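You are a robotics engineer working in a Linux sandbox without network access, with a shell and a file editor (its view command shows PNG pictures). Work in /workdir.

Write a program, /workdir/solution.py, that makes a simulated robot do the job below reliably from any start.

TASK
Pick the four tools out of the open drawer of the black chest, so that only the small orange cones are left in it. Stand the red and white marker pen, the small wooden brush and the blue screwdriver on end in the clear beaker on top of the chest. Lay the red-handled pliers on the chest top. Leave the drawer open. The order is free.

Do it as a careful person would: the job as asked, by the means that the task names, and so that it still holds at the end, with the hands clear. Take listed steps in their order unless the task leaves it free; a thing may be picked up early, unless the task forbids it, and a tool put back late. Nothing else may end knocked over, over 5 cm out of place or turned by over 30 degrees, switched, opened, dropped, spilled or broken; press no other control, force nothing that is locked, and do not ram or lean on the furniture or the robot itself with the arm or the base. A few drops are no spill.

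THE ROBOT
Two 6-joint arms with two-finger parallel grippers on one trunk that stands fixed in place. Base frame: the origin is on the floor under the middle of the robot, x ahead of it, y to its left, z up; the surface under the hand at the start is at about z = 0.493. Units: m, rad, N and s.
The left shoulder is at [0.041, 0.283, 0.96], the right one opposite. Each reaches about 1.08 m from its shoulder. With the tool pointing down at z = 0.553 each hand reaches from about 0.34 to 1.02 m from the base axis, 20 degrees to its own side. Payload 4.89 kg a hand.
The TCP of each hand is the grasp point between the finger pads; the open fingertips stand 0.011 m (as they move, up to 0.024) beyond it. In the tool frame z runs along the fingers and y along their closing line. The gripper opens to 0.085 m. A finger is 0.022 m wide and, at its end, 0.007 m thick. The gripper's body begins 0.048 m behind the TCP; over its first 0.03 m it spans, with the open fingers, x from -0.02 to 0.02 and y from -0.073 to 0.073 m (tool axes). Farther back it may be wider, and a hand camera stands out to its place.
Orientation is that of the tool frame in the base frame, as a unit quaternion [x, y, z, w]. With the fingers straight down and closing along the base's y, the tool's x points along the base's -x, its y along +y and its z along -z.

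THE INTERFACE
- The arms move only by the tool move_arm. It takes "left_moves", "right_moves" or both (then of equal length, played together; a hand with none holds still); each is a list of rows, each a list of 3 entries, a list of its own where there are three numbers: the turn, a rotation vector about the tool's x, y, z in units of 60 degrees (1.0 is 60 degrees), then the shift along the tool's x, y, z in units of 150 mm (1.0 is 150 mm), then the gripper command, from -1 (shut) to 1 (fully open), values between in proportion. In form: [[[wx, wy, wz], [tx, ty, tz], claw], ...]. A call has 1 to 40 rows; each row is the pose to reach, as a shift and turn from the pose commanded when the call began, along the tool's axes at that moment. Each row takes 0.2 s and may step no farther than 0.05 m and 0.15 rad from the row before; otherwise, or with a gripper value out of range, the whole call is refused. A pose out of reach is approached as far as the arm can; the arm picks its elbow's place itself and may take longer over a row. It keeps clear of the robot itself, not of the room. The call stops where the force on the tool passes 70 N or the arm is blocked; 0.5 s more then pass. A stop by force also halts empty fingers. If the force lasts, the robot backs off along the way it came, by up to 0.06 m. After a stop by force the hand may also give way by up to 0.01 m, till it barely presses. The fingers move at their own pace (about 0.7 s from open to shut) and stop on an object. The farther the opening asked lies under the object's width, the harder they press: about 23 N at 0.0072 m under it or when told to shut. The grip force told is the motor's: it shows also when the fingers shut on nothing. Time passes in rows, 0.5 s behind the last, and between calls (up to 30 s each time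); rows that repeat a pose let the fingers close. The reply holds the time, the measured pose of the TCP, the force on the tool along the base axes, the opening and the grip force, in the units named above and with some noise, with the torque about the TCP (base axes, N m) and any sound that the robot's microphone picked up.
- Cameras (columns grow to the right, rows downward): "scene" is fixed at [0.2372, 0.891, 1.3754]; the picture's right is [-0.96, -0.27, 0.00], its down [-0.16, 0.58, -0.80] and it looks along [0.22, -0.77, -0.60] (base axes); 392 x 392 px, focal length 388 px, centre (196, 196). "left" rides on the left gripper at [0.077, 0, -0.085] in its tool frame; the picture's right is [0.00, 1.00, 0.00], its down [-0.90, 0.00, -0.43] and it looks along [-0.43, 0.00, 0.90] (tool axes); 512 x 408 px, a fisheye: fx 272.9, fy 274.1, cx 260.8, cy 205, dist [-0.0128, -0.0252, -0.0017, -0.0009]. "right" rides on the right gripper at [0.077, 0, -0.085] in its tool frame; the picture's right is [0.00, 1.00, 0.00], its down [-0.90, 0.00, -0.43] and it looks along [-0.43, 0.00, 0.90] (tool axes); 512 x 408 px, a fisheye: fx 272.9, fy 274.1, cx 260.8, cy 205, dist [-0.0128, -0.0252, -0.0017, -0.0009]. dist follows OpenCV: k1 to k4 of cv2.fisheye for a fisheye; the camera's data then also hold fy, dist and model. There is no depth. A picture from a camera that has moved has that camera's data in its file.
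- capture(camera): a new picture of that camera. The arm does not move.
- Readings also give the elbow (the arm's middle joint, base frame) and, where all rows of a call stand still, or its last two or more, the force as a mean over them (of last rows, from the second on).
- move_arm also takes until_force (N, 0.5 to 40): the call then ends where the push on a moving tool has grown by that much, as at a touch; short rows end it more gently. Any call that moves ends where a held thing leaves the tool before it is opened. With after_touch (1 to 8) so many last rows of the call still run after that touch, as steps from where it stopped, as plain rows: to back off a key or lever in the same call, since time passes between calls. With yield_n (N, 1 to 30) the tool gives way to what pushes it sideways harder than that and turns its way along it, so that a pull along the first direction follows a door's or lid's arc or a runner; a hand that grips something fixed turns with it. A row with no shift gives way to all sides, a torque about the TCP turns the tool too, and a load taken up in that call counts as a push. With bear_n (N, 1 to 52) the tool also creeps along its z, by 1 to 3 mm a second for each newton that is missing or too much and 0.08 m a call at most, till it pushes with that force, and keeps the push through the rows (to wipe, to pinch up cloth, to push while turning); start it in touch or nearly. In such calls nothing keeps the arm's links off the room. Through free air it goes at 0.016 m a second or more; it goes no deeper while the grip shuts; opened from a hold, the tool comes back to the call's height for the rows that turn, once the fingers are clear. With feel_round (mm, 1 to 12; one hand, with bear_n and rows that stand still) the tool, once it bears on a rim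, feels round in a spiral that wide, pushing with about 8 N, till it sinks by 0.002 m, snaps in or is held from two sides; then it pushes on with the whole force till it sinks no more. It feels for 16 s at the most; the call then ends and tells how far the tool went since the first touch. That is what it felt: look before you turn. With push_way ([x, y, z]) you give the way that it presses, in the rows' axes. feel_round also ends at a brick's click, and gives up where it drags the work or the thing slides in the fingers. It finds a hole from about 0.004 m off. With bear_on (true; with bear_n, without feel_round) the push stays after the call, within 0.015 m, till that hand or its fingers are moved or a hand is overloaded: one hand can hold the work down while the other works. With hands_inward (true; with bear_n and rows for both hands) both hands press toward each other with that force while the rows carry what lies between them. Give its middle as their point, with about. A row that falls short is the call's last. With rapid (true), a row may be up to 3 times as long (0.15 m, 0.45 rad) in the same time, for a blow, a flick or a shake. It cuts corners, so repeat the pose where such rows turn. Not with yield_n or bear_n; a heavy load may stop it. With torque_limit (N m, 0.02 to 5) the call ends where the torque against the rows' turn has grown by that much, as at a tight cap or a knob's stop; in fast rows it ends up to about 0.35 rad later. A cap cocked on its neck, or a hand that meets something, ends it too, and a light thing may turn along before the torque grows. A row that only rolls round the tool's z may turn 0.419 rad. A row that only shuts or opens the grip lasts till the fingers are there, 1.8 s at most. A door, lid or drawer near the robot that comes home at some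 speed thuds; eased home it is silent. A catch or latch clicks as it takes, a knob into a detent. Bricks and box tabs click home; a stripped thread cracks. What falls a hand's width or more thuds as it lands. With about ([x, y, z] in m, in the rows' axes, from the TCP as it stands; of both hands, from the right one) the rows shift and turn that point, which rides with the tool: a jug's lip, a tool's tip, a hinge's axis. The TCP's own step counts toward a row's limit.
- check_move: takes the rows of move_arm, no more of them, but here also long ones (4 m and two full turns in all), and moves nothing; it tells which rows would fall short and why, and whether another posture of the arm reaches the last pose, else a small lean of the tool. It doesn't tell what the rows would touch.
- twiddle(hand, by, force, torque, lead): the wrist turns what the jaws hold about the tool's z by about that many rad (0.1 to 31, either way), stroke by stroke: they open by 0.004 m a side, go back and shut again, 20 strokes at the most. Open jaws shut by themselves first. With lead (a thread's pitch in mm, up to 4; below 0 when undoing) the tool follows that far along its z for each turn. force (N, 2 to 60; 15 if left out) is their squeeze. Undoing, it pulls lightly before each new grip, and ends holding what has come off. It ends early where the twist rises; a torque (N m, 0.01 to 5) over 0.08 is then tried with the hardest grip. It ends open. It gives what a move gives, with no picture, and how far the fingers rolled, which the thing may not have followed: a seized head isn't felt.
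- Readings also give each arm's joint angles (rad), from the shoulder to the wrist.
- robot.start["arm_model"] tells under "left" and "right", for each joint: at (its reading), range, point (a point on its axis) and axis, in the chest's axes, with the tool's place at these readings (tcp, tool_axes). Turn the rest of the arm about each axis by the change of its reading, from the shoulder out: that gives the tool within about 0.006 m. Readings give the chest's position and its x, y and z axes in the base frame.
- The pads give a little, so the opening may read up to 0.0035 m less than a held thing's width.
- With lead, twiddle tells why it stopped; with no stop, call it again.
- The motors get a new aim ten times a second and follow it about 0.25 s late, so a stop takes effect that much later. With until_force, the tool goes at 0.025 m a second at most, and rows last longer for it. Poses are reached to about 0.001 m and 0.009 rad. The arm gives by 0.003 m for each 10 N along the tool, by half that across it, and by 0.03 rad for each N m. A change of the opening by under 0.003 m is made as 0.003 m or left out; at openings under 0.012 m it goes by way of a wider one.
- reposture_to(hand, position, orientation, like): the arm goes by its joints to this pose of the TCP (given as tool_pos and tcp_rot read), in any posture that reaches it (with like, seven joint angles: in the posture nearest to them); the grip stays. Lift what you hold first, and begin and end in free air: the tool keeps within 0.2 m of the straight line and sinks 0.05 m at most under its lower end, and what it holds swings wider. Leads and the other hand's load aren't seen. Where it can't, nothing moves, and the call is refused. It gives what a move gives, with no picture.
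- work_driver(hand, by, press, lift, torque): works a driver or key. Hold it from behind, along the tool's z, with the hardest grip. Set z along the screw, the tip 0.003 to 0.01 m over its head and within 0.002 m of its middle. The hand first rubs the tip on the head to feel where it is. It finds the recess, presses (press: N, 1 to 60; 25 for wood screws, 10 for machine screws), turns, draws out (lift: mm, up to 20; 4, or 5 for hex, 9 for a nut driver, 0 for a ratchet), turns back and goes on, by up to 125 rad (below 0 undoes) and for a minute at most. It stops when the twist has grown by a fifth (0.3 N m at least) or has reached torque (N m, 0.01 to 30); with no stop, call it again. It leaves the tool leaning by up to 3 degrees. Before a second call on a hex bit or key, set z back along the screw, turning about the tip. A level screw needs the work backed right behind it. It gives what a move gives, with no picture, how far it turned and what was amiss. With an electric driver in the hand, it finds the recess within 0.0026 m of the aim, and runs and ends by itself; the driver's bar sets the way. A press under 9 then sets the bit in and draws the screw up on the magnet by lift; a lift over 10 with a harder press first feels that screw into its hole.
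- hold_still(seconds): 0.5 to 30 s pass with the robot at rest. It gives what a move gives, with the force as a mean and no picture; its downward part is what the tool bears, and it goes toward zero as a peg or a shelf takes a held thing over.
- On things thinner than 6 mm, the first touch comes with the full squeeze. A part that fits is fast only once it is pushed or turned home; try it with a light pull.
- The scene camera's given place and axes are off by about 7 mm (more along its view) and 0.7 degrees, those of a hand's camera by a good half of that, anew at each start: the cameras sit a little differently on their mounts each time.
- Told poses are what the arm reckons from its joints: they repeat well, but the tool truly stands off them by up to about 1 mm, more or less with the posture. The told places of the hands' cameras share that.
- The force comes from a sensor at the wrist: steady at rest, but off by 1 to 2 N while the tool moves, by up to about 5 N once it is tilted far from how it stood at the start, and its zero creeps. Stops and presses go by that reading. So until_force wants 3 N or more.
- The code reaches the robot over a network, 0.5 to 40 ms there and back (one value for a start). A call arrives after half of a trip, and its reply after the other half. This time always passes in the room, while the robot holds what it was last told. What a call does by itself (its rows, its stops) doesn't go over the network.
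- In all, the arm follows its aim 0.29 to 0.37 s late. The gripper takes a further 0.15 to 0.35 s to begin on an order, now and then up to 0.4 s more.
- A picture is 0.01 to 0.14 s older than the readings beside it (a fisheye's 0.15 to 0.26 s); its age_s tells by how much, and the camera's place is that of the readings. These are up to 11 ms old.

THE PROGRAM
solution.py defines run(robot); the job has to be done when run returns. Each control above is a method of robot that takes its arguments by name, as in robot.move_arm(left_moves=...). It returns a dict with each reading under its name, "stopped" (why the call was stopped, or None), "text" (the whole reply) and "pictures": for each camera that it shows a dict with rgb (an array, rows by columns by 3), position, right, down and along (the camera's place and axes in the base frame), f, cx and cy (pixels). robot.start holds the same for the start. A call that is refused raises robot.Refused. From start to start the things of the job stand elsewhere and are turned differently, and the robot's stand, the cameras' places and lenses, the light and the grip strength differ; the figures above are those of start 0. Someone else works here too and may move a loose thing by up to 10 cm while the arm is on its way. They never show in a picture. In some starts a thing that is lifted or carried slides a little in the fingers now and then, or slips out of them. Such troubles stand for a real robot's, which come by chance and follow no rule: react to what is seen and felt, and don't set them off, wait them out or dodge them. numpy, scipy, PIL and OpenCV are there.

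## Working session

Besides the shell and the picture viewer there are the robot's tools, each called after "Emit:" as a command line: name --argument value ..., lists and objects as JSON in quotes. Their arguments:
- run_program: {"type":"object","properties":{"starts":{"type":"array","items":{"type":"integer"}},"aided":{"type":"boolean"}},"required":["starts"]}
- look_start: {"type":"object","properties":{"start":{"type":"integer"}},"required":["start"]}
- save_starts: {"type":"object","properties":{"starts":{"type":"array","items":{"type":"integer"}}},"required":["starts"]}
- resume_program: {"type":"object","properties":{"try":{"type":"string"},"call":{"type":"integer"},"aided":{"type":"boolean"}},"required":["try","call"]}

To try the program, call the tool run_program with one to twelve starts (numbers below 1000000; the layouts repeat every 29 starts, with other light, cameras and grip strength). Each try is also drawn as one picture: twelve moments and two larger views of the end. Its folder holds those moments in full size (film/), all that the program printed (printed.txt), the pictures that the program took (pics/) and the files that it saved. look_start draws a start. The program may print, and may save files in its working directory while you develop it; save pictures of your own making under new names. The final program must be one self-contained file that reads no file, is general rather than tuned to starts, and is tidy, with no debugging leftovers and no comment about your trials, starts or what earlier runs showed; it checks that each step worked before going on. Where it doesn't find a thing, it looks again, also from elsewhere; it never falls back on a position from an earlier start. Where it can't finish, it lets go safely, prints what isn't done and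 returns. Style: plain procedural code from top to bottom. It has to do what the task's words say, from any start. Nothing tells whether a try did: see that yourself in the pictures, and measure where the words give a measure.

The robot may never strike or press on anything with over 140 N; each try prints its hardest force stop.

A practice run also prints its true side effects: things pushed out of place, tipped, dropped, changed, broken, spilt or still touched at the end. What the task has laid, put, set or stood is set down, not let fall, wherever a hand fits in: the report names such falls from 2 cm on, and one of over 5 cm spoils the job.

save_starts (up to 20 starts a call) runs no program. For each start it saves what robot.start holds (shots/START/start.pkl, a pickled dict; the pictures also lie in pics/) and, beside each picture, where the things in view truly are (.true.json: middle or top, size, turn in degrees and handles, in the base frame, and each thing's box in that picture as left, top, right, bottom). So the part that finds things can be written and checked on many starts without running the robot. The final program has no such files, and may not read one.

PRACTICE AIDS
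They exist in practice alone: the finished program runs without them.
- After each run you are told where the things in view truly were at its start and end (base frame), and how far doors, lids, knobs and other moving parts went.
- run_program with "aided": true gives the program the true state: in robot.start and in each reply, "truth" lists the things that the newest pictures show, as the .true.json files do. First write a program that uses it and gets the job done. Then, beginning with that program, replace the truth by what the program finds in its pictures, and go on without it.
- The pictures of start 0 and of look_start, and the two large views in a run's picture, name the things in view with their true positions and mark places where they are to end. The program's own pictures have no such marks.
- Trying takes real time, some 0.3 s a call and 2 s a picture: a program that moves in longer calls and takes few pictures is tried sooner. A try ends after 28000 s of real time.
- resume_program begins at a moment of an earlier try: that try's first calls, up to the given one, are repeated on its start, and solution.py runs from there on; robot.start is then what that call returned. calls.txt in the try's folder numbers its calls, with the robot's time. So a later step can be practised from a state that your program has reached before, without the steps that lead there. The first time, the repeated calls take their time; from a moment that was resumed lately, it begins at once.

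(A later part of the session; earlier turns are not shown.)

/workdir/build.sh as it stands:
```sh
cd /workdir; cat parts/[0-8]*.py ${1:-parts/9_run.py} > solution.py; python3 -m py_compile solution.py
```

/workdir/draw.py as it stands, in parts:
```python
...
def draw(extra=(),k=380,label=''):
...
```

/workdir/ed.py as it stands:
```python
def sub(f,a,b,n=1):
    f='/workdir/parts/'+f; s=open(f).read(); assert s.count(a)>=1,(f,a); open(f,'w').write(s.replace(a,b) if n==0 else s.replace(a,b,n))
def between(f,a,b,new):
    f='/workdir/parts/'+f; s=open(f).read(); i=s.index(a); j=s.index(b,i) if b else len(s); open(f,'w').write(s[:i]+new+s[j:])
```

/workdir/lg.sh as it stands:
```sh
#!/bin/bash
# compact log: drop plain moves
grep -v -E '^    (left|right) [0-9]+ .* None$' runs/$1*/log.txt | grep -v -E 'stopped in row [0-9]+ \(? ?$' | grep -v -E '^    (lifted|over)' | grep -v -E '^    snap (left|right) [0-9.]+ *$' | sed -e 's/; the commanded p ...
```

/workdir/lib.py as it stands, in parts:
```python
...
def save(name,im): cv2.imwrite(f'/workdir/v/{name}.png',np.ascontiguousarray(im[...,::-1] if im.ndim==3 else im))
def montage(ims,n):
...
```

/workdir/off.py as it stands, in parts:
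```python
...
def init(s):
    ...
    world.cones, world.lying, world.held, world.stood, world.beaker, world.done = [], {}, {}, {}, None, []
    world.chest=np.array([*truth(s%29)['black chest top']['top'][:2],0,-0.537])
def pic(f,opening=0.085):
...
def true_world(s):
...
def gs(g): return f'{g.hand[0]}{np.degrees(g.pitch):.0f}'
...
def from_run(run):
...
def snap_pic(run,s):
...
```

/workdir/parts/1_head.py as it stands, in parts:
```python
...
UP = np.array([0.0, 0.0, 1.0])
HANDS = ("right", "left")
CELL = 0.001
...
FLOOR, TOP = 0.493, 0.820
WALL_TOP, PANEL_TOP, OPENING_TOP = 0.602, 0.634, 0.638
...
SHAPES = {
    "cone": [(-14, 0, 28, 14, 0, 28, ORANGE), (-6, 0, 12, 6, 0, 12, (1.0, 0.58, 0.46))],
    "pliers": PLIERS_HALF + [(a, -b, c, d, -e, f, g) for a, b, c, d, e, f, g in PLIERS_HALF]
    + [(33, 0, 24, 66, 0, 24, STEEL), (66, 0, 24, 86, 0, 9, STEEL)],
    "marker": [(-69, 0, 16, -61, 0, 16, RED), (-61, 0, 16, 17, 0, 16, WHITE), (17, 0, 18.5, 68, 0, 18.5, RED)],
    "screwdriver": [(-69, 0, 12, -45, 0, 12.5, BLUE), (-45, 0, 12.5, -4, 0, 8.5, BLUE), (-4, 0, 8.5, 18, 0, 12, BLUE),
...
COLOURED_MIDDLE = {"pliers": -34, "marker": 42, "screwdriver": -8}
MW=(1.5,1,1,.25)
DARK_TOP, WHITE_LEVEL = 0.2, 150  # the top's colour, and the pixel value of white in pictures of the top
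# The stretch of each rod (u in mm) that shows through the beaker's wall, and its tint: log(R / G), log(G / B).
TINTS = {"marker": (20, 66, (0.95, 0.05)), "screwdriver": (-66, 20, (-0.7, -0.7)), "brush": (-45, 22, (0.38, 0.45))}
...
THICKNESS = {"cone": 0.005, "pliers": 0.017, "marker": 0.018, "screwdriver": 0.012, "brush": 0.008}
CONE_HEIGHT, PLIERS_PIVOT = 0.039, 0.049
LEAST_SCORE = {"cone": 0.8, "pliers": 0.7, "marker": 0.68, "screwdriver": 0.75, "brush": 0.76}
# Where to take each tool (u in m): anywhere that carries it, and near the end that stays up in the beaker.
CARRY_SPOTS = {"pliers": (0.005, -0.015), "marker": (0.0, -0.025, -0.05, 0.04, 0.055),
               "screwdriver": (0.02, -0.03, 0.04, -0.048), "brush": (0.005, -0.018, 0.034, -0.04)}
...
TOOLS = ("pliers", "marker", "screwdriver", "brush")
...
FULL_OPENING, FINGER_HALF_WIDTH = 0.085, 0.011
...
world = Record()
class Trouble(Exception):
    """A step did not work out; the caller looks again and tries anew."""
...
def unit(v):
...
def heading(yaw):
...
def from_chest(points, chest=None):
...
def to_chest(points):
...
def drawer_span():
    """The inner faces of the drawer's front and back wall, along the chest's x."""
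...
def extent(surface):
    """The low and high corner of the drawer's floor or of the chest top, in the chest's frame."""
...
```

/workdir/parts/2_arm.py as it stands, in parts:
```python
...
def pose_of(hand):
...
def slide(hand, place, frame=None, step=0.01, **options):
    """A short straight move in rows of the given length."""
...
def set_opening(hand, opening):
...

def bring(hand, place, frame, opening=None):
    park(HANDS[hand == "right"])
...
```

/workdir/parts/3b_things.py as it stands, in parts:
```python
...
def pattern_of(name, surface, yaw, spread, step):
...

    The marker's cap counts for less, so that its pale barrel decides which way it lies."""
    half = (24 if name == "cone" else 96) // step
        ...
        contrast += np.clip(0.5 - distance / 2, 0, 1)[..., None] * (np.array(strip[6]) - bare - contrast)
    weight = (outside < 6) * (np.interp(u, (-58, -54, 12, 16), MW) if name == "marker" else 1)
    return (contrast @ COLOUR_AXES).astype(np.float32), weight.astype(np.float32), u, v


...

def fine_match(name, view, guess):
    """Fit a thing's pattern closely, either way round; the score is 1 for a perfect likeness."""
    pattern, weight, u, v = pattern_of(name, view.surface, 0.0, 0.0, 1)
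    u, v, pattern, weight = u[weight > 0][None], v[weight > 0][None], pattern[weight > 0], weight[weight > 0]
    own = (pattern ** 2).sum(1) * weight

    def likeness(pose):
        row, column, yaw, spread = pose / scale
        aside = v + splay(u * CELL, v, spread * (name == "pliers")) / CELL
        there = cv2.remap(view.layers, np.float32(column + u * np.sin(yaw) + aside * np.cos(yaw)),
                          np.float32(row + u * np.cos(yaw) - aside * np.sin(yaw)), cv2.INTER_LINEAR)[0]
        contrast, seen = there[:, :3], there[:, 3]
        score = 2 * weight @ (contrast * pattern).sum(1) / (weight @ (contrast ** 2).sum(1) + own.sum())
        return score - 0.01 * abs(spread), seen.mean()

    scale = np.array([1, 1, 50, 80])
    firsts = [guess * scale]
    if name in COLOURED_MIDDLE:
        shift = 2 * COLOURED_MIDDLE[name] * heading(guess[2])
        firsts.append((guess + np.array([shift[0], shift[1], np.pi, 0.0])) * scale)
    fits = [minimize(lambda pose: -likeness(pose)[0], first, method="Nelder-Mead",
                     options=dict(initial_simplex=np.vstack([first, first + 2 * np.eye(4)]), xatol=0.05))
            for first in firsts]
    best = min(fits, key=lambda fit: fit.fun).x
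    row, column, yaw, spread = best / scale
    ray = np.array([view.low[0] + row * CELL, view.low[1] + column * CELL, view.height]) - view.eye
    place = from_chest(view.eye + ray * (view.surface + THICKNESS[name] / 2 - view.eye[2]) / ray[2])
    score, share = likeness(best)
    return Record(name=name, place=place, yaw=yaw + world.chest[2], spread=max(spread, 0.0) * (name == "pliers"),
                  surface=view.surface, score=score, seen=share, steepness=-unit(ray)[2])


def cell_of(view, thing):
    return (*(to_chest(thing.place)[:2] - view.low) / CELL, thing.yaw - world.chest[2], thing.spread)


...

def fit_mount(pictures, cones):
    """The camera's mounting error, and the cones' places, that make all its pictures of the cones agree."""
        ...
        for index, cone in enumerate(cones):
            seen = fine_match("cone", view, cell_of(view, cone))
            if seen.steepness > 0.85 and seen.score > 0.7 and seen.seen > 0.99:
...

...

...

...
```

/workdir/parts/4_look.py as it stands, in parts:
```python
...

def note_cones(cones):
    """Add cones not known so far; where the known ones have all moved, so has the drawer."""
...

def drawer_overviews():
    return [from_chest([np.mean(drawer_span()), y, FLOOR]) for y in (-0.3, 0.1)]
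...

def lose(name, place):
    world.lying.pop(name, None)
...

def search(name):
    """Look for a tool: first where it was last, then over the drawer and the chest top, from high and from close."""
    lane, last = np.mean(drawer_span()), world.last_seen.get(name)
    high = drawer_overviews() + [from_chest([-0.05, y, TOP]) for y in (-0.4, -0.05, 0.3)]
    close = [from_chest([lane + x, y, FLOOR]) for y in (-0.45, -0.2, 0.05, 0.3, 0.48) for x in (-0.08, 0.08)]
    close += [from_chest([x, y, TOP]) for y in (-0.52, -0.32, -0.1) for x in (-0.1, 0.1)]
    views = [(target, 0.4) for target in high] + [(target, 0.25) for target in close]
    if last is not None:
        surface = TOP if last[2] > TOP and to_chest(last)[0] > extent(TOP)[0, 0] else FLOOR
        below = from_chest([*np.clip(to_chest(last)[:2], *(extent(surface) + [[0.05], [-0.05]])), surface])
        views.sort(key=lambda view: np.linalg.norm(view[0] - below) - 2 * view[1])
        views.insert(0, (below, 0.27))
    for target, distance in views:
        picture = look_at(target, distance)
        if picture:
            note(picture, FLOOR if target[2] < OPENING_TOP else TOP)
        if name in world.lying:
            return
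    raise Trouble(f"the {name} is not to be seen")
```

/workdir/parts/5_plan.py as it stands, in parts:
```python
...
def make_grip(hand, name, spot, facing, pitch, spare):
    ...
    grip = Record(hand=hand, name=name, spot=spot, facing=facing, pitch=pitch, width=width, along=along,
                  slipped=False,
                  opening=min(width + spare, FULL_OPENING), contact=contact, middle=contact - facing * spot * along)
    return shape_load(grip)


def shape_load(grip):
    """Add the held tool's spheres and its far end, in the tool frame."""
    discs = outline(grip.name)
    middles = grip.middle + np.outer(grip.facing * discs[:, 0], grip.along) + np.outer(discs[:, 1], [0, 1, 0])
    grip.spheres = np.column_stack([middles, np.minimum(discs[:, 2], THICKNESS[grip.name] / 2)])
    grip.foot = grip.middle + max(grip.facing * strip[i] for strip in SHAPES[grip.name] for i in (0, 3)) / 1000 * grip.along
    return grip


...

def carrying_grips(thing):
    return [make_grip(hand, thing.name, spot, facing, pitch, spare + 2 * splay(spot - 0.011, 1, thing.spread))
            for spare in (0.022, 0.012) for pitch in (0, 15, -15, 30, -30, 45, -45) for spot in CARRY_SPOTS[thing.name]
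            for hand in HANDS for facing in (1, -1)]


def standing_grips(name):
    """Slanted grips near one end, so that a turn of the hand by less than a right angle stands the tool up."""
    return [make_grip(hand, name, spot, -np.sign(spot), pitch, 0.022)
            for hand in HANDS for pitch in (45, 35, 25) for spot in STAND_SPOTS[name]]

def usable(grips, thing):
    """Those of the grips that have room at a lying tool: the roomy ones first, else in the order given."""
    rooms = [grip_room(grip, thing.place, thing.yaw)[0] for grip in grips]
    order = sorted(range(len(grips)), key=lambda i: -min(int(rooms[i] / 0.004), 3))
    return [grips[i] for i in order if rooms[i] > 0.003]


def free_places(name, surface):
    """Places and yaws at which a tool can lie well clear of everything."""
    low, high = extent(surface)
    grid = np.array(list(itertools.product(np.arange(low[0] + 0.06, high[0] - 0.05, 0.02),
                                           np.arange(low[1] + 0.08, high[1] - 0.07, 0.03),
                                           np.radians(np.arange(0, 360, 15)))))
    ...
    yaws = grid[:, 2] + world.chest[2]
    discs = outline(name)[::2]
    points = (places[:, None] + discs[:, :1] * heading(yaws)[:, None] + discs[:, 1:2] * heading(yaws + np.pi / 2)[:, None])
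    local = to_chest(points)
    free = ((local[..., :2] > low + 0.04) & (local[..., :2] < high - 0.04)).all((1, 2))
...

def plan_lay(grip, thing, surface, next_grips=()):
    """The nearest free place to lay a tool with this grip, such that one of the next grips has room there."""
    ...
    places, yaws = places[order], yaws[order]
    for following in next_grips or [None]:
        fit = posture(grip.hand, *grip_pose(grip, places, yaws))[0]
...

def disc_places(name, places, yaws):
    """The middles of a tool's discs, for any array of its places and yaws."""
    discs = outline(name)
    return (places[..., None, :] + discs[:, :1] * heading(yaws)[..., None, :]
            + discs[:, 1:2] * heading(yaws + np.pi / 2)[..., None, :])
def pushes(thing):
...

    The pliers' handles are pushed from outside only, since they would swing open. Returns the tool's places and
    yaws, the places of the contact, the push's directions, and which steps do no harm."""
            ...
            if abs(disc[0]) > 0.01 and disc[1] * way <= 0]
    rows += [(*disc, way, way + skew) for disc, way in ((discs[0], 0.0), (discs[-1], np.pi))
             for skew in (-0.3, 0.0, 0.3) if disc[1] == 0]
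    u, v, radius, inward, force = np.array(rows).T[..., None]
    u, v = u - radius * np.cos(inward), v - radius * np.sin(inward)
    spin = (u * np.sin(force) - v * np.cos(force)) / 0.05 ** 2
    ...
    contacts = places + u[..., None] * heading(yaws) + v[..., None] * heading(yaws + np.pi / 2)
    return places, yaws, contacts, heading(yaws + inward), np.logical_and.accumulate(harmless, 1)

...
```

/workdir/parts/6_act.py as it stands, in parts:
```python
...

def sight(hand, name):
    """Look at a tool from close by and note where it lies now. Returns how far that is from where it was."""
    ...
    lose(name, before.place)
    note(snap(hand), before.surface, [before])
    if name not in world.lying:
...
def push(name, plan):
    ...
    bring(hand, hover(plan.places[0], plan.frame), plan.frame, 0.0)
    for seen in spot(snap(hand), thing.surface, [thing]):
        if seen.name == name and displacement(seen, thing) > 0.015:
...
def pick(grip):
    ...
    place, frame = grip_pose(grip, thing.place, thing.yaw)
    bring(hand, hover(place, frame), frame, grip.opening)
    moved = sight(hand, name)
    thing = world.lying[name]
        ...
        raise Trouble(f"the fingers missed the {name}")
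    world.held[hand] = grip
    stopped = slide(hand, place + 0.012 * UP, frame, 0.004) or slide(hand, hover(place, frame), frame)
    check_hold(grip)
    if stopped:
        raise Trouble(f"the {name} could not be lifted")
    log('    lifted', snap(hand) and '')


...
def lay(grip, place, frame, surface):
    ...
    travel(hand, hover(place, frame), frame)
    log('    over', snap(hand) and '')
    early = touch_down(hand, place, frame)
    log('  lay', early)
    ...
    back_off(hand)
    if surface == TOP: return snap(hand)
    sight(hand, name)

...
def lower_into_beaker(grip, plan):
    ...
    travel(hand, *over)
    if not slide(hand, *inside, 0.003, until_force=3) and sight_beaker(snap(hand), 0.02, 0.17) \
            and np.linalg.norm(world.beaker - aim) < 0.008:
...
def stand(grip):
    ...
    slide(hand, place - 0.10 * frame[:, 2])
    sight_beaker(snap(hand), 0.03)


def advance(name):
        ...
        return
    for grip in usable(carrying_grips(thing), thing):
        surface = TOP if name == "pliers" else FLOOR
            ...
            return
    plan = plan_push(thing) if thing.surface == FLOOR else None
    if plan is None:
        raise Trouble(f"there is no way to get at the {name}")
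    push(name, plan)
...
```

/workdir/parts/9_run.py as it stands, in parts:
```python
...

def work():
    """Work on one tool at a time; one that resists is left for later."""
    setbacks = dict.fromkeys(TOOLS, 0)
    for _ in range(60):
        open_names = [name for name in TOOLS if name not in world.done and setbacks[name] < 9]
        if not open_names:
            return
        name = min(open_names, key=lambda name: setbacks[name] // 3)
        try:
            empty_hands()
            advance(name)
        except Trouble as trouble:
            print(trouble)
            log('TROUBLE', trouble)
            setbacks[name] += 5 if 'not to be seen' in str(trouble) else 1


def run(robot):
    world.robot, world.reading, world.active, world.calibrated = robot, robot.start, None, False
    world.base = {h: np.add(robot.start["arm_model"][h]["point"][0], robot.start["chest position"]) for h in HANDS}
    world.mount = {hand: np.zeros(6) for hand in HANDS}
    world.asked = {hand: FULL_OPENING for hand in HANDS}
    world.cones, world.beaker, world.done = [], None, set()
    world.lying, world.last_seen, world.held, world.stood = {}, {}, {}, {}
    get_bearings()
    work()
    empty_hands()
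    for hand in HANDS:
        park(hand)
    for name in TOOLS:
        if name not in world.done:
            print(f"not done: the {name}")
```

```bash
cd /workdir && python3 - <<'E'
from ed import *
sub('1_head.py','MW=(1.5,1,1,.25)\n','')
sub('1_head.py','"marker": 0.68','"marker": 0.72')
sub('3b_things.py','np.interp(u, (-58, -54, 12, 16), MW)','np.interp(u, (-58, -54), (2.5, 0.28))')
sub('3b_things.py',"The marker's cap counts for less, so that its pale barrel decides which way it lies.","The marker's red rear band counts most, since it tells which way the marker lies.")
between('3b_things.py','def fine_match','def cell_of','''def fine_match(name, view, guess):
    """Fit a thing's pattern closely, either way round.

    The score is 1 for a perfect likeness; the partial score leaves out what is not in view."""
    pattern, weight, u, v = pattern_of(name, view.surface, 0.0, 0.0, 1)
    u, v, pattern, weight = u[weight > 0][None], v[weight > 0][None], pattern[weight > 0], weight[weight > 0]
    own = (pattern ** 2).sum(1) * weight

    def likeness(pose):
        row, column, yaw, spread = pose / scale
        aside = v + splay(u * CELL, v, spread * (name == "pliers")) / CELL
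        there = cv2.remap(view.layers, np.float32(column + u * np.sin(yaw) + aside * np.cos(yaw)),
                          np.float32(row + u * np.cos(yaw) - aside * np.sin(yaw)), cv2.INTER_LINEAR)[0]
        contrast, seen = there[:, :3], there[:, 3]
        common, energy = 2 * weight @ (contrast * pattern).sum(1), weight @ (contrast ** 2).sum(1)
        return common / (energy + own.sum()) - 0.01 * abs(spread), common / (energy + own @ seen + 1e-3), seen.mean()

    scale = np.array([1, 1, 50, 80])
    firsts = [guess * scale]
    if name in COLOURED_MIDDLE:
        shift = 2 * COLOURED_MIDDLE[name] * heading(guess[2])
        firsts.append((guess + np.array([shift[0], shift[1], np.pi, 0.0])) * scale)
    fits = [minimize(lambda pose: -likeness(pose)[0], first, method="Nelder-Mead",
                     options=dict(initial_simplex=np.vstack([first, first + 2 * np.eye(4)]), xatol=0.05))
            for first in firsts]
    best = fits[0].x if fits[0].fun < fits[-1].fun + 0.03 else fits[-1].x
    row, column, yaw, spread = best / scale
    ray = np.array([view.low[0] + row * CELL, view.low[1] + column * CELL, view.height]) - view.eye
    place = from_chest(view.eye + ray * (view.surface + THICKNESS[name] / 2 - view.eye[2]) / ray[2])
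    score, partial, seen = likeness(best)
    return Record(name=name, place=place, yaw=yaw + world.chest[2], spread=max(spread, 0.0) * (name == "pliers"),
                  surface=view.surface, score=score, partial=partial, seen=seen, steepness=-unit(ray)[2])


''')
between('3b_things.py','def cell_of','def fit_mount','''def refit(view, thing):
    cell = (to_chest(thing.place)[:2] - view.low) / CELL
    return fine_match(thing.name, view, (*cell, thing.yaw - world.chest[2], thing.spread))


def displacement(thing, before):
    ends = [(-0.06, 0.0), (0.06, 0.0)]
    return np.linalg.norm(lay_out(thing, ends) - lay_out(before, ends), axis=1).max()


def overlap(one, other):
    discs, others = outline(one.name), outline(other.name)
    apart = np.linalg.norm(lay_out(one, discs)[:, None] - lay_out(other, others), axis=2)
    return (apart < discs[:, 2, None] + others[:, 2] - 0.005).sum() > 2


def spot(view, expected=None):
    """The tools and cones that lie in a contrast view. A tool that is where it is expected may be partly hidden."""
    candidates = [fine_match(name, view, guess) for name in SHAPES if name not in world.done
                  for guess in rough_matches(name, view, 8 if name == "cone" else 3)]
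    candidates = [thing for thing in candidates if thing.seen > 0.8]
    if expected:
        thing = refit(view, expected)
        if thing.seen > 0.7 and displacement(thing, expected) < 0.012:
            thing.score = thing.partial + 0.05
            candidates.append(thing)
    settled = world.cones + [world.lying[name] for name in world.done if name in world.lying]
    things = []
    for thing in sorted(candidates, key=lambda thing: 0.15 * (thing.name == "cone") - thing.score):
        others = things + (settled if thing.name != "cone" and thing.score < 0.85 else [])
        taken = any(overlap(thing, other) or thing.name == other.name != "cone" for other in others)
        if thing.score > LEAST_SCORE[thing.name] and not taken:
            things.append(thing)
    return things


''')
sub('3b_things.py','fine_match("cone", view, cell_of(view, cone))','refit(view, cone)')
between('4_look.py','def note_cones','def drawer_overviews','''def follow_cones(view):
    """Forget cones that a view shows to be gone; where they have all shifted, so has the drawer."""
    fits = [refit(view, cone) for cone in world.cones]
    plain = [(cone, fit) for cone, fit in zip(world.cones, fits) if fit.seen > 0.99 and fit.steepness > 0.85]
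    shifts = [(fit.place - cone.place) @ heading(world.chest[2]) for cone, fit in plain if fit.score > 0.7]
    if len(shifts) > 3 and abs(np.median(shifts)) > 0.004:
        log('    drawer moved', np.round(shifts, 4))
        world.chest[3] += np.median(shifts)
        for thing in world.cones + [thing for thing in world.lying.values() if thing.surface == FLOOR]:
            thing.place += np.median(shifts) * heading(world.chest[2])
    gone = [id(cone) for cone, fit in plain
            if fit.score < 0.4 or fit.score > 0.85 and np.linalg.norm(fit.place - cone.place) > 0.008]
    if gone: log('    cones gone', [(cone.place.round(3), round(fit.score, 2)) for cone, fit in plain if id(cone) in gone])
    world.cones = [cone for cone in world.cones if id(cone) not in gone]


def note(picture, surface=FLOOR, expected=None):
    """Bring the lists of cones and lying tools up to date from a picture of a surface."""
    view = contrast_view(picture, surface)
    if surface == FLOOR and world.calibrated:
        follow_cones(view)
    things = spot(view, expected)
    log('    see', *[f'{t.name}:{t.score:.2f}/{t.seen:.2f}/{t.steepness:.2f}/{t.spread:.2f}@{t.place[:2].round(4)},{np.degrees(t.yaw) % 360:.0f}' for t in things if t.name != 'cone'], sum(t.name == 'cone' for t in things), len(world.cones))
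    for thing in things:
        known = world.lying.get(thing.name)
        if thing.name == "cone":
            is_new = all(np.linalg.norm(thing.place - cone.place) > 0.025 for cone in world.cones)
            if is_new and thing.seen > 0.99 and surface == FLOOR:
                world.cones.append(thing)
        elif known is None or trust(thing) > trust(known) - 0.15 * (displacement(thing, known) > 0.02):
            world.lying[thing.name] = thing


''')
between('4_look.py','def lose','def search','''def seen_standing(picture, name, least):
    """Whether a picture from the side shows a rod standing in the beaker; notes where it leans if that is unknown."""
    score, side = spot_standing(picture, name)
    log('  standing', name, round(score, 2), [(n[:3], n in world.stood, round(spot_standing(picture, n)[0], 2)) for n in TINTS if n != name])
    if score > least:
        world.stood.setdefault(name, side)
    return score > least


def find_standing(name):
    """Whether a rod is seen to stand in the beaker, from one side or another."""
    for bearing in (0.0, 0.5, -0.5):
        picture = look(nearest_hand(world.beaker), world.beaker - 0.02 * UP, [np.pi + bearing], (-55, -45), (0.25, 0.3))
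        if picture and sight_beaker(picture, 0.12, 0.2) and seen_standing(picture, name, 0.3):
            return True
    return False


def lose(name, place):
    world.lying.pop(name, None)
    world.last_seen[name] = place


''')
between('4_look.py','def search',None,'''def search(name):
    """Look for a tool: first where it was last, then over the drawer and the chest top, from high and from close."""
    lane, last = np.mean(drawer_span()), world.last_seen.get(name)
    high = drawer_overviews() + [from_chest([-0.05, y, TOP]) for y in (-0.4, -0.05, 0.3)]
    close = [from_chest([lane + x, y, FLOOR]) for y in (-0.45, -0.2, 0.05, 0.3, 0.48) for x in (-0.08, 0.08)]
    close += [from_chest([x, y, TOP]) for y in (-0.52, -0.32, -0.1) for x in (-0.1, 0.1)]
    views = [(target, 0.4) for target in high] + [(target, 0.25) for target in close]
    if last is not None:
        surface = TOP if last[2] > TOP and to_chest(last)[0] > extent(TOP)[0, 0] else FLOOR
        below = from_chest([*np.clip(to_chest(last)[:2], *(extent(surface) + [[0.05], [-0.05]])), surface])
        views.sort(key=lambda view: np.linalg.norm(view[0] - below) - 2 * view[1])
        views.insert(0, (below, 0.27))
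    for count, (target, distance) in enumerate(views):
        picture = look_at(target, distance)
        if picture:
            note(picture, FLOOR if target[2] < OPENING_TOP else TOP)
        if name in world.lying:
            return
        if count == 2 and name in TINTS and last is not None and last[2] > TOP and find_standing(name):
            world.done.add(name)
            return
    world.setbacks[name] += 4
    raise Trouble(f"the {name} is not to be seen")
''')
# grips
between('5_plan.py','def carrying_grips','def standing_grips','''def carrying_grips(thing):
    spares = [(spot, spare + 2 * splay(spot - 0.011, 1, thing.spread))
              for spare in (0.022, 0.012) for spot in CARRY_SPOTS[thing.name]]
    return [make_grip(hand, thing.name, spot, facing, pitch, spare)
            for pitch in (0, 15, -15, 30, -30, 45, -45) for spot, spare in spares for hand in HANDS for facing in (1, -1)
            if width_at(thing.name, spot) + spare < FULL_OPENING + 0.004]


''')
E
grep -n "spare" parts/5_plan.py; cat t5.py t6.py
```

```text
9:def make_grip(hand, name, spot, facing, pitch, spare):
20:                  opening=min(width + spare, FULL_OPENING), contact=contact, middle=contact - facing * spot * along)
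57:    spares = [(spot, spare + 2 * splay(spot - 0.011, 1, thing.spread))
58:              for spare in (0.022, 0.012) for spot in CARRY_SPOTS[thing.name]]
59:    return [make_grip(hand, thing.name, spot, facing, pitch, spare)
60:            for pitch in (0, 15, -15, 30, -30, 45, -45) for spot, spare in spares for hand in HANDS for facing in (1, -1)
61:            if width_at(thing.name, spot) + spare < FULL_OPENING + 0.004]
from off import *
for s in [int(a) for a in sys.argv[1:]] or range(29):
    true_world(s); out=[]; t0=time.time()
    for n in TOOLS:
        th=world.lying[n]
        cg=usable(carrying_grips(th),th)
        if n=='pliers':
            g=next((g for g in cg if plan_lay(g,th,TOP)),None)
            out.append(f'pl:{gs(g)}' if g else f'pl:{"NOLAY" if cg else "DRAG"}')
        else:
            sg=final_grips(n)
            d=usable(sg,th); p=plan_stand((d or sg)[0])
            if d: o='dir'
            elif cg:
                k=next((k for k,g in enumerate(cg) if plan_lay(g,th,FLOOR,sg)),None); o=f'via{k}' if k is not None else 'NOLAY'
            else: o='DRAG'
            out.append(f'{n[:2]}:{o} {gs((d or sg)[0])}/{len(sg)}({np.degrees(p.bearing):.0f},{np.degrees(p.side-p.bearing):.0f},{p.near*1000:.0f},{p.room*1000:.0f})')
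            world.stood[n]=p.side
        del world.lying[n]
    print(s,*out,round(time.time()-t0))
from off import *
from draw import draw
import copy
ims=[]
for s in [int(a) for a in sys.argv[1:]] or [5,6,7,8,9,11,14,15,16,17,19,20,23,24,25,27]:
    true_world(s); out=[]; arrows=[]
    for n in TOOLS:
        for k in range(4):
            th=world.lying[n]
            if usable(carrying_grips(th),th): break
            t0=time.time(); p=plan_push(th)
            if p is None: out.append(f'{n}:NONE'); break
            z=p.frame[:,2]
            out.append(f'{n[:2]}:{p.hand[0]} tilt{np.degrees(np.arccos(-z[2])):.0f} n{len(p.places)} after{p.after*1000:.0f} gap{p.gap*1000:.0f} {time.time()-t0:.0f}s')
            arrows.append((p.places[0]+0.022*z,p.places[-1]+0.022*z))
            a=draw(arrows[-1:],label=str(s)); th.place,th.yaw=p.place,p.yaw
            ims.append((0.7*a+0.3*draw()).astype(np.uint8))
        del world.lying[n]
    print(s,*out)
save('m',montage(ims,3))
```

```bash
cd /workdir && python3 - <<'E'
from ed import *
between('5_plan.py','def carrying_grips','def standing_grips','''def carrying_grips(thing):
    options = itertools.product((0.022, 0.012), (0, 15, -15, 30, -30, 45, -45), CARRY_SPOTS[thing.name], HANDS, (1, -1))
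    grips = [make_grip(hand, thing.name, spot, facing, pitch, spare + 2 * splay(spot - 0.011, 1, thing.spread))
             for spare, pitch, spot, hand, facing in options]
    return [grip for grip in grips if grip.opening < FULL_OPENING + 0.004]


''')
sub('5_plan.py','''                  slipped=False,
                  opening=min(width + spare, FULL_OPENING), contact=contact, middle=contact - facing * spot * along)
    return shape_load(grip)


def shape_load(grip):
    """Add the held tool's spheres and its far end, in the tool frame."""
    discs = outline(grip.name)
    middles = grip.middle + np.outer(grip.facing * discs[:, 0], grip.along) + np.outer(discs[:, 1], [0, 1, 0])
    grip.spheres = np.column_stack([middles, np.minimum(discs[:, 2], THICKNESS[grip.name] / 2)])
    grip.foot = grip.middle + max(grip.facing * strip[i] for strip in SHAPES[grip.name] for i in (0, 3)) / 1000 * grip.along
    return grip
''','''                  opening=width + spare, middle=contact - facing * spot * along, slipped=False)
    discs = outline(name)
    middles = grip.middle + np.outer(facing * discs[:, 0], along) + np.outer(discs[:, 1], [0, 1, 0])
    grip.spheres = np.column_stack([middles, np.minimum(discs[:, 2], THICKNESS[name] / 2)])
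    grip.foot = grip.middle + max(facing * strip[i] for strip in SHAPES[name] for i in (0, 3)) / 1000 * along
    return grip
''')
between('5_plan.py','def usable','def free_places','''def usable(grips, thing):
    """Those of the grips that have room at a lying tool: the roomy ones first, else in the order given.

    Grips like one that has failed on the tool as it lies now come last."""
    failed = [grip for grip, lying in world.failed if grip.name == thing.name and displacement(thing, lying) < 0.008]
    rooms = [grip_room(grip, thing.place, thing.yaw)[0] for grip in grips]
    ranks = [10 * sum((grip.spot == other.spot) + (grip.pitch == other.pitch) for other in failed)
             - min(int(room / 0.004), 3) for grip, room in zip(grips, rooms)]
    return [grips[i] for i in np.argsort(ranks, kind="stable") if rooms[i] > 0.003]


''')
between('6_act.py','def displacement','def sight','')
sub('6_act.py','note(snap(hand), before.surface, [before])','note(snap(hand), before.surface, before)')
sub('6_act.py','for seen in spot(snap(hand), thing.surface, [thing]):','for seen in spot(contrast_view(snap(hand), thing.surface), thing):')
sub('6_act.py','''    bring(hand, hover(place, frame), frame, grip.opening)
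''','''    world.failed.append((grip, thing))
    bring(hand, hover(place, frame), frame, grip.opening)
''')
sub('6_act.py','''    world.held[hand] = grip
''','''    world.held[hand] = grip
    world.failed.pop()
''')
sub('6_act.py','''    if surface == TOP: return snap(hand)
''','')
sub('6_act.py','''    if not slide(hand, *inside, 0.003, until_force=3)''','''    if not slide(hand, *inside, 0.004, until_force=3)''')
sub('6_act.py','''    sight_beaker(snap(hand), 0.03)
''','''    picture = snap(hand)
    if not (sight_beaker(picture, 0.03, 0.17) and seen_standing(picture, name, 0.2) or find_standing(name)):
        del world.stood[name]
        lose(name, world.beaker)
        raise Trouble(f"the {name} is not seen in the beaker")
''')
sub('6_act.py','''        search(name)
    thing''','''        return search(name)
    thing''')
between('9_run.py','def work',None,'''def work():
    """Work on one tool at a time; one that resists is left for later."""
    for _ in range(120):
        open_names = [name for name in TOOLS if name not in world.done and world.setbacks[name] < 12]
        if not open_names:
            return
        name = min(open_names, key=lambda name: world.setbacks[name] // 4)
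        try:
            empty_hands()
            advance(name)
        except (Trouble, world.robot.Refused) as trouble:
            print(trouble)
            log('TROUBLE', trouble)
            world.setbacks[name] += 1


def let_go():
    """The last resort: set what is still held down on whatever lies under it."""
    for hand, grip in list(world.held.items()):
        slide(hand, pose_of(hand)[0] * [1, 1, 0] + FLOOR * UP, step=0.004, until_force=4)
        set_opening(hand, grip.opening)
        del world.held[hand]
        back_off(hand)


def run(robot):
    world.robot, world.reading, world.active, world.calibrated = robot, robot.start, None, False
    world.base = {h: np.add(robot.start["arm_model"][h]["point"][0], robot.start["chest position"]) for h in HANDS}
    world.mount = {hand: np.zeros(6) for hand in HANDS}
    world.asked = {hand: FULL_OPENING for hand in HANDS}
    world.cones, world.beaker, world.failed, world.done = [], None, [], set()
    world.lying, world.last_seen, world.held, world.stood = {}, {}, {}, {}
    world.setbacks = dict.fromkeys(TOOLS, 0)
    for steps in ((get_bearings, work), (empty_hands,), (let_go, park_both)):
        try:
            for step in steps:
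                step()
        except (Trouble, robot.Refused) as trouble:
            print(trouble)
            log('TROUBLE AT TOP', trouble)
    for name in TOOLS:
        if name not in world.done:
            print(f"not done: the {name}")
''')
sub('2_arm.py','def bring(','''def park_both():
    for hand in sorted(HANDS, key=lambda hand: hand != world.active):
        park(hand)


def bring(''')
s=open('off.py').read().replace("world.chest=np.array([*truth","world.failed=[]; world.chest=np.array([*truth"); open('off.py','w').write(s)
E
grep -n "FULL_OPENING" parts/2_arm.py parts/6_act.py; (python3 t5.py 0 1 2 3 4 5 6 7 8 9 10 11 12 13 14 > /tmp/a.txt & python3 t5.py 15 16 17 18 19 20 21 22 23 24 25 26 27 28 > /tmp/b.txt; wait); cat /tmp/a.txt /tmp/b.txt | sed -e 's/\/[0-9]*(\([-0-9]*\),\([-0-9]*\),/(/g'
```

```text
parts/2_arm.py:191:    claw = float(np.clip(2 * world.asked[hand] / FULL_OPENING - 1, -1, 1))
0 pl:r-30 ma:dir r25(14,29) sc:via0 r45(11,25) br:via0 r45(12,53) 19
1 pl:r45 ma:via0 r45(13,56) sc:via0 r45(11,23) br:dir r35(11,53) 19
2 pl:l45 ma:via0 r45(12,8) sc:via0 r45(11,21) br:dir r25(6,22) 23
3 pl:r15 ma:via0 r45(12,21) sc:via0 r45(11,29) br:NOLAY r45(12,27) 77
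4 pl:r-30 ma:via0 r45(13,91) sc:via0 r45(11,54) br:dir r25(10,64) 29
5 pl:DRAG ma:dir l45(13,69) sc:via0 r45(11,76) br:dir r45(13,102) 15
6 pl:DRAG ma:via0 r35(13,86) sc:via0 r45(11,90) br:DRAG r45(12,104) 13
7 pl:DRAG ma:via0 r45(12,88) sc:via0 r45(11,70) br:dir l45(12,105) 22
8 pl:r30 ma:DRAG r45(13,82) sc:via0 r45(11,54) br:via0 r45(12,84) 20
9 pl:l15 ma:DRAG r45(12,89) sc:via0 r45(11,66) br:via0 r45(12,106) 20
10 pl:l15 ma:via1 r45(12,45) sc:via0 r45(11,39) br:via0 r45(12,54) 23
11 pl:r45 ma:via0 r45(13,97) sc:via0 r45(11,107) br:DRAG r45(12,106) 18
12 pl:r0 ma:via0 r45(13,30) sc:via0 r45(11,39) br:via0 r45(12,46) 20
13 pl:l0 ma:via0 r45(12,97) sc:via0 r45(11,57) br:via0 r45(12,101) 22
14 pl:DRAG ma:via0 r45(13,30) sc:via0 r45(11,24) br:via0 r45(13,40) 14
15 pl:l0 ma:via0 r45(12,74) sc:via0 r45(11,74) br:DRAG r45(12,100) 24
16 pl:DRAG ma:via0 r45(12,68) sc:via0 r45(11,27) br:dir r45(12,79) 15
17 pl:DRAG ma:dir r25(14,16) sc:via0 r45(11,18) br:via0 r45(12,41) 14
18 pl:r-30 ma:via0 r45(13,52) sc:via0 r45(11,47) br:via0 r45(12,57) 26
19 pl:DRAG ma:via0 r45(13,36) sc:via0 r45(11,19) br:via0 r45(13,34) 17
20 pl:DRAG ma:via0 r45(13,85) sc:via0 r45(11,58) br:via0 r45(12,85) 16
21 pl:l-15 ma:via0 r45(13,45) sc:via0 r45(11,33) br:via0 r45(12,59) 29
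22 pl:l45 ma:dir r25(15,27) sc:via0 r45(11,21) br:dir r25(10,50) 16
23 pl:DRAG ma:DRAG r45(13,39) sc:via0 r45(11,23) br:via0 r45(12,41) 15
24 pl:DRAG ma:via1 r45(13,45) sc:via0 r45(11,29) br:dir l25(10,90) 18
25 pl:l-30 ma:via0 r45(13,39) sc:via0 r45(11,23) br:DRAG r45(12,40) 27
26 pl:r45 ma:via0 r45(13,40) sc:via0 r45(11,35) br:via0 r45(12,46) 18
27 pl:r0 ma:DRAG r35(12,9) sc:via0 r45(11,9) br:via0 r45(12,22) 17
28 pl:l45 ma:via0 r45(13,80) sc:via0 r45(11,53) br:via0 r45(12,81) 23
```

```bash
cd /workdir && cat > t12.py <<'E'
from off import *
from draw import draw
true_world(3); th=world.lying['brush']; print(to_chest(th.place),np.degrees(th.yaw))
a=draw(label='3')
for n in ('pliers','marker','screwdriver'): del world.lying[n]
cg=usable(carrying_grips(th),th); print([(gs(g),g.spot,g.facing,round(grip_room(g,th.place,th.yaw)[0],3)) for g in cg])
world.stood={'marker':1.0,'screwdriver':-1.0}
print([gs(g) for g in final_grips('brush')])
true_world(16); save('a',montage([a,draw(label='16')],2))
E
python3 t12.py; python3 t6.py 16
```

```text
[-0.277 -0.042  0.497] 84.0
[('r45', -0.018, 1, np.float64(0.004)), ('r45', -0.04, 1, np.float64(0.007)), ('r-45', -0.018, -1, np.float64(0.004)), ('l-45', -0.018, -1, np.float64(0.004)), ('r-45', -0.04, -1, np.float64(0.007)), ('l-45', -0.04, -1, np.float64(0.007)), ('r45', -0.018, 1, np.float64(0.004)), ('r45', -0.04, 1, np.float64(0.006)), ('r-45', -0.018, -1, np.float64(0.004)), ('l-45', -0.018, -1, np.float64(0.004)), ('r-45', -0.04, -1, np.float64(0.006)), ('l-45', -0.04, -1, np.float64(0.006))]
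['r45', 'r35', 'r25']
16 pl:r tilt23 n5 after-48 gap8 6s pl:r tilt39 n15 after-44 gap8 5s pl:r tilt32 n5 after-31 gap4 6s pl:r tilt39 n5 after-54 gap8 4s
```

View /workdir/v/a.png

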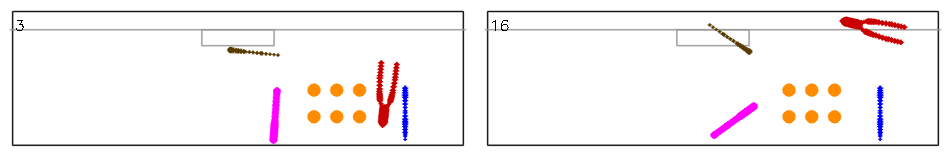

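```bash
cd /workdir && ./lg.sh 009_start45 140 | grep -E "push|pick|TROUBLE|see.*pliers" | sed -e 's/ \(scr\|brush\|marker\):[^ ]* *[^ ]* *[^ ]*,[0-9]*//g' | head -24; cat > t12.py <<'E'
from off import *
true_world(3); th=world.lying['brush']
for n in ('pliers','marker','screwdriver'): del world.lying[n]
cg=usable(carrying_grips(th),th); fg=final_grips('brush'); places,yaws=free_places('brush',FLOOR)
for g in cg[:4]+fg[:1]:
    r=grip_room(g,places[::7],yaws[::7]); ok=r>0.012
    print(gs(g),g.facing,r.max().round(4),(r>0.015).sum(),sorted(set(np.degrees(yaws[::7][ok]).round().astype(int).tolist())))
E
python3 t12.py
```

```text
    see pliers:0.90/0.00/1.00/0.91@[ 0.8464 -0.1152],77 scr:0.90/0.03/1.00/0.93@[ 0.6161 -0.13
    see pliers:0.91/0.00/1.00/0.91@[ 0.8432 -0.1157],77 scr:0.90/0.03/1.00/0.93@[ 0.6147 -0.13
    see pliers:0.82/0.00/0.85/0.61@[ 0.8395 -0.1096],76 0
push pliers right False 0.0230 0.0020 to [ 0.8172 -0.103   0.5015] 48.5622
TROUBLE the pliers is not to be seen
r45 1 0.0202 12 [60, 75, 90, 105, 240, 300]
r45 1 0.0201 14 [60, 75, 90, 105, 240, 300]
r-45 -1 0.0123 0 [60, 75, 90, 105, 285, 300]
l-45 -1 0.0123 0 [60, 75, 90, 105, 120, 240, 255, 270, 285, 300]
r45 -1.0 0.0206 12 [120, 240, 255, 270, 285, 300]
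```

```bash
cd /workdir && cat > t12.py <<'E'
from off import *
true_world(16); thing=world.lying['pliers']; name='pliers'; thickness=0.017; print(to_chest(thing.place),np.degrees(thing.yaw), world.chest)
lane = np.mean(drawer_span())
places, yaws, contacts, ways, harmless = pushes(thing)
index, last = np.nonzero(harmless & np.isin(np.arange(15), (0, 4, 7, 10, 14)))
grips = [grip for grip in carrying_grips(thing) if grip.opening > grip.width + 0.02 and abs(grip.pitch) < 0.6]
room = np.max([clearance(grip.hand, *grip_pose(grip, places[index, last], yaws[index, last]), grip.opening,(name,), touching=True) for grip in grips], 0)
holds = [pushing_holds(hand, 0.35 * thickness - 0.0018, max(thickness, 0.011)) for hand in HANDS]
for o in np.argsort(-room)[:14]:
    steps = index[o], slice(last[o] + 1); plan = fit_push(holds, thing, contacts[steps], ways[steps]) if last[o] else None
    print(round(room[o],3),last[o],to_chest(contacts[steps][0])[:2].round(3),ways[steps][0][:2].round(1),round(np.degrees(yaws[steps][-1])),plan and round(plan.gap,4))
E
python3 t12.py; sed -n 1,200p runs/009_start45/log.txt | grep -A12 -m1 "^push pliers" | cut -c1-160
```

```text
[-0.21179496 -0.41920039  0.5015    ] 77.0 [ 1.055  0.305  0.    -0.537]
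0.037 14 [-0.191 -0.438] [-1.   0.2] 57 None
0.035 14 [-0.194 -0.456] [-1.   0.2] 41 None
0.035 14 [-0.193 -0.447] [-1.   0.2] 47 None
0.034 10 [-0.191 -0.438] [-1.   0.2] 63 None
0.034 14 [-0.192 -0.398] [-1.   0.2] 109 None
0.033 14 [-0.194 -0.392] [-1.   0.2] 113 None
0.033 14 [-0.19  -0.404] [-1.   0.2] 104 None
0.032 10 [-0.193 -0.447] [-1.   0.2] 56 None
0.029 14 [-0.188 -0.411] [-1.   0.2] 97 None
0.028 14 [-0.191 -0.384] [-1.   0.2] 116 None
0.028 10 [-0.194 -0.456] [-1.   0.2] 52 None
0.023 14 [-0.19  -0.377] [-1.   0.2] 117 None
0.019 7 [-0.191 -0.438] [-1.   0.2] 67 None
0.018 14 [-0.188 -0.37 ] [-1.   0.2] 117 None
push pliers right False 0.023020795047283174 0.002089824275672436 to [ 0.8172 -0.103   0.5015] 48.56228004248819
    left 25 {} t 120 [0.4597 0.4822 1.1605] [ 0.1 -0.3  0.1] 0.0852 None
    right 4 {} t 123 [ 0.4591 -0.483   1.1586] [-0.6  0.3  0.1] 0.0 None
    right 25 {} t 129 [ 0.7925 -0.1306  0.5955] [-1.9 -0.3 -0.1] 0.0 None
    snap right
    right 30 {'until_force': 4} t 136 [ 0.8287 -0.1525  0.5202] [-3.  -0.5  2.4] 0.0 None
    snap right
    right 10 {'until_force': 12} t 140 [ 0.7826 -0.1309  0.5206] [-1.  -1.1  0.1] 0.0 None
    right 1 {} t 141 [ 0.7831 -0.1314  0.5202] [-1.1 -0.9  1.4] 0.0 None
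    right 8 {} t 143 [ 0.7503 -0.1132  0.5958] [-1.3 -0.3 -0.4] 0.0 None
    right 21 {} t 149 [0.7444 0.0085 0.8045] [-0.5  0.3 -0.4] 0.0 None
    right 4 {} t 151 [0.7443 0.0085 0.8046] [-0.7  0.3 -0.5] 0.0852 None
    snap right
```

```bash
cd /workdir && python3 - <<'E'
from ed import *
sub('5_plan.py','''def disc_places(name, places, yaws):
    """The middles of a tool's discs, for any array of its places and yaws."""
    discs = outline(name)
''','''def disc_places(discs, places, yaws):
    """The middles of a tool's discs, for any array of its places and yaws."""
''')
between('5_plan.py','''    The pliers' handles are pushed from outside only''','''    rows += [(*disc, way, way + skew)''','''    Returns the tool's places and yaws, the places of the contact, the push's directions, which steps do no harm,
    and which pushes would first swing the pliers open."""
    name, discs = thing.name, outline(thing.name).copy()
    discs[:, 1] += splay(discs[:, 0], discs[:, 1], thing.spread)
    rows = [(*disc, way, way) for disc in discs for way in (np.pi / 2, -np.pi / 2) if abs(disc[0]) > 0.01]
''')
sub('5_plan.py','''    u, v = u - radius''','''    opening = (v * np.sin(inward) > 0.001)[:, 0] & (thing.spread < 0.18)
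    u, v = u - radius''')
sub('5_plan.py','disc_places(name, places, yaws)','disc_places(discs, places, yaws)',0)
sub('5_plan.py','np.logical_and.accumulate(harmless, 1)','np.logical_and.accumulate(harmless, 1), opening')
sub('5_plan.py','places, yaws, contacts, ways, harmless = pushes(thing)','places, yaws, contacts, ways, harmless, opening = pushes(thing)')
sub('5_plan.py','''    holds = [pushing_holds(hand, 0.35''','''    worth -= 0.025 * opening[index]
    holds = [pushing_holds(hand, 0.35''')
sub('5_plan.py','''    discs = outline(name)[::2]
    points = (places[:, None] + discs[:, :1] * heading(yaws)[:, None] + discs[:, 1:2] * heading(yaws + np.pi / 2)[:, None])
''','''    points = disc_places(outline(name)[::2], places, yaws)
''')
between('6_act.py','    for grip in usable(carrying_grips','    plan = plan_push','''    grips = usable(carrying_grips(thing), thing)
    upright = [grip for grip in carrying_grips(thing) if grip.pitch == 0][:1]
    for surface, next_grips in [(TOP, [None])] if name == "pliers" else [(FLOOR, finals), (FLOOR, upright)]:
        for grip in grips[:6]:
            goal = plan_lay(grip, thing, surface, next_grips)
            if goal:
                pick(grip)
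                lay(grip, *goal, surface)
                if name == "pliers":
                    world.done.add(name)
                return
''')
sub('5_plan.py','def plan_lay(grip, thing, surface, next_grips=()):','def plan_lay(grip, thing, surface, next_grips=(None,)):')
sub('5_plan.py','for following in next_grips or [None]:','for following in next_grips:')
E
python3 t6.py 2>&1 | cut -c1-220
```

```text
5 pl:r tilt32 n8 after23 gap2 7s
6 pl:r tilt39 n5 after6 gap2 15s pl:l tilt39 n11 after35 gap5 7s br:l tilt39 n8 after-1000 gap6 7s br:r tilt23 n15 after28 gap5 5s
7 pl:l tilt32 n15 after35 gap5 6s
8 ma:r tilt39 n8 after-1000 gap3 12s ma:r tilt39 n8 after-1000 gap7 9s ma:r tilt23 n8 after-1000 gap8 9s ma:r tilt23 n15 after38 gap7 6s
9 ma:l tilt23 n15 after38 gap7 8s
11 br:l tilt32 n15 after36 gap3 2s
14 pl:r tilt23 n8 after25 gap8 5s
15 br:r tilt32 n15 after28 gap3 2s
16 pl:l tilt39 n8 after16 gap2 5s pl:r tilt39 n11 after35 gap3 3s
17 pl:r tilt32 n8 after26 gap6 5s
19 pl:r tilt32 n8 after33 gap6 4s
20 pl:r tilt39 n15 after35 gap5 3s
23 pl:r tilt23 n8 after24 gap8 4s ma:l tilt11 n15 after38 gap8 5s
24 pl:r tilt32 n15 after28 gap4 3s
25 br:l tilt23 n15 after38 gap4 2s
27 ma:r tilt23 n15 after37 gap6 7s
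```

```bash
cd /workdir && python3 - <<'E'
from ed import *
sub('6_act.py','''    log('    lifted', snap(hand) and '')\n''','')
sub('6_act.py','''    log('    over', snap(hand) and '')\n''','')
sub('6_act.py','''    for surface, next_grips in [(TOP, [None])] if name == "pliers" else [(FLOOR, finals), (FLOOR, upright)]:''',
'''    for surface, next_grips in ((TOP, [None]) if name == "pliers" else (FLOOR, finals), (FLOOR, upright)):''')
sub('6_act.py','''                if name == "pliers":
                    world.done''','''                if surface == TOP:
                    world.done''')
between('9_run.py','def work','def let_go','''def work():
    """Work on one tool at a time; one that resists is left for later."""
    while open_names := [name for name in TOOLS if name not in world.done and world.tries[name] < 40]:
        name = min(open_names, key=lambda name: world.tries[name] // 14)
        world.tries[name] += 1
        try:
            empty_hands()
            advance(name)
        except (Trouble, world.robot.Refused) as trouble:
            print(trouble)
            log('TROUBLE', trouble)


''')
sub('9_run.py','world.setbacks','world.tries')
sub('4_look.py','world.setbacks[name] += 4','world.tries[name] += 14')
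sub('6_act.py','''        raise Trouble(f"there is no way to get at the {name}")''','''        world.tries[name] += 6
        lose(name, thing.place)
        raise Trouble(f"there is no way to get at the {name}")''')
E
./build.sh && python3 -c "import solution" && python3 - <<'E'
import sys; sys.path.insert(0,'/workdir')
from off import *
from_run('011_start44'); S=snaps('011_start44')
world.calibrated=False; world.done=set(); world.last_seen={}
for s in S:
    n=int(s[0].split('/')[-1].split('_')[0])
    if n in (13,37,60,75,79):
        note(snap_pic('011_start44',s)); world.calibrated=True
print(open('log.txt').read()[-1500:]); import os; os.remove('log.txt')
E
```

```text
    see pliers:0.92/1.00/0.98/0.01@[ 0.7527 -0.0961],263 screwdriver:0.90/1.00/0.93/0.00@[ 0.6144 -0.184 ],179 marker:0.87/1.00/0.83/0.00@[0.5933 0.2126],60 brush:0.87/1.00/0.95/0.00@[0.82   0.0282],101 6 0
    see brush:0.95/1.00/0.76/0.00@[0.8189 0.0263],101 pliers:0.87/1.00/0.66/0.01@[ 0.7506 -0.1016],263 marker:0.87/1.00/0.91/0.00@[0.5888 0.2077],60 0 6
    see pliers:0.92/1.00/0.92/0.02@[ 0.7538 -0.0936],262 screwdriver:0.90/1.00/0.82/0.00@[ 0.611  -0.1841],180 3 6
    see brush:0.90/1.00/0.92/0.00@[0.8212 0.0298],101 pliers:0.89/1.00/0.99/0.18@[ 0.7211 -0.1367],275 marker:0.80/1.00/0.75/0.00@[0.5928 0.2158],60 6 6
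    see screwdriver:0.92/1.00/0.93/0.00@[ 0.6142 -0.1849],180 pliers:0.89/1.00/0.97/0.18@[ 0.7213 -0.1378],275 brush:0.85/1.00/0.92/0.00@[0.8213 0.0291],101 marker:0.85/1.00/0.82/0.00@[0.5932 0.2144],60 6 7
```

```bash
cd /workdir && cat > t13.py <<'E'
from off import *
sc=[]
for run in sys.argv[1:]:
    from_run(run); S=snaps(run); last=None
    for s in S[8::2]:
        cs=[t for t in s[3]['truth'] or [] if 'cone' in t['name']]
        if s[3]['grip'] or not cs: continue
        p=snap_pic(run,s)
        if p.position[2]>1.0: continue
        v=contrast_view(p,FLOOR)
        for t in cs:
            c=Record(name='cone',place=np.array([*t['centre'][:2],FLOOR+0.0025]),yaw=np.radians(t['yaw']),spread=0.); f=refit(v,c)
            if f.seen>0.99 and f.steepness>0.85: sc.append((round(f.score,2),round(np.linalg.norm(f.place-c.place)*1000,1),round(f.steepness,2)))
        if run[-2:]=='44' and len(cs)>5: f=refit(v,Record(name='cone',place=np.array([0.679,-0.065,FLOOR+0.0025]),yaw=0.,spread=0.)); print('ghost',round(f.score,2),round(np.linalg.norm(f.place[:2]-[0.679,-0.065])*1000),end='; ')
sc=np.array(sc); print(len(sc),sc[np.argsort(sc[:,0])[:8]].tolist(),sc[np.argsort(-sc[:,1])[:6]].tolist())
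E
python3 t13.py 010_start56 010_start52 010_start31 011_start38 011_start40 011_start44
```

```text
ghost 0.81 1; ghost 0.77 0; ghost 0.84 1; ghost 0.59 40; ghost 0.57 63; ghost 0.61 48; ghost 0.56 10; ghost 0.57 10; ghost 0.62 34; ghost 0.56 47; ghost 0.0 4; ghost 0.0 5; ghost 0.0 2; ghost 0.0 2; ghost 0.63 75; ghost 0.58 35; ghost 0.66 72; ghost 0.54 44; ghost 0.55 16; ghost 0.64 71; ghost 0.57 15; ghost 0.64 75; ghost 0.58 35; ghost 0.62 39; ghost 0.55 45; ghost 0.0 4; ghost 0.57 32; ghost 0.64 73; 152 [[0.67, 1.7, 0.88], [0.67, 1.4, 0.88], [0.67, 1.3, 0.88], [0.68, 1.5, 0.88], [0.68, 1.5, 0.88], [0.7, 1.0, 0.89], [0.7, 2.9, 0.89], [0.7, 2.9, 0.89]] [[0.85, 4.2, 0.85], [0.88, 3.3, 0.99], [0.85, 2.9, 0.99], [0.7, 2.9, 0.89], [0.7, 2.9, 0.89], [0.7, 2.9, 0.89]]
```

```bash
cd /workdir && python3 - <<'E'
from ed import *
sub('4_look.py','''    gone = [id(cone) for cone, fit in plain
            if fit.score < 0.4 or fit.score > 0.85 and np.linalg.norm(fit.place - cone.place) > 0.008]''','''    gone = [id(cone) for cone, fit in plain if fit.score < 0.55 or np.linalg.norm(fit.place - cone.place) > 0.008]''')
E
./build.sh && python3 -c "import solution"
```

```text
(no output)
```

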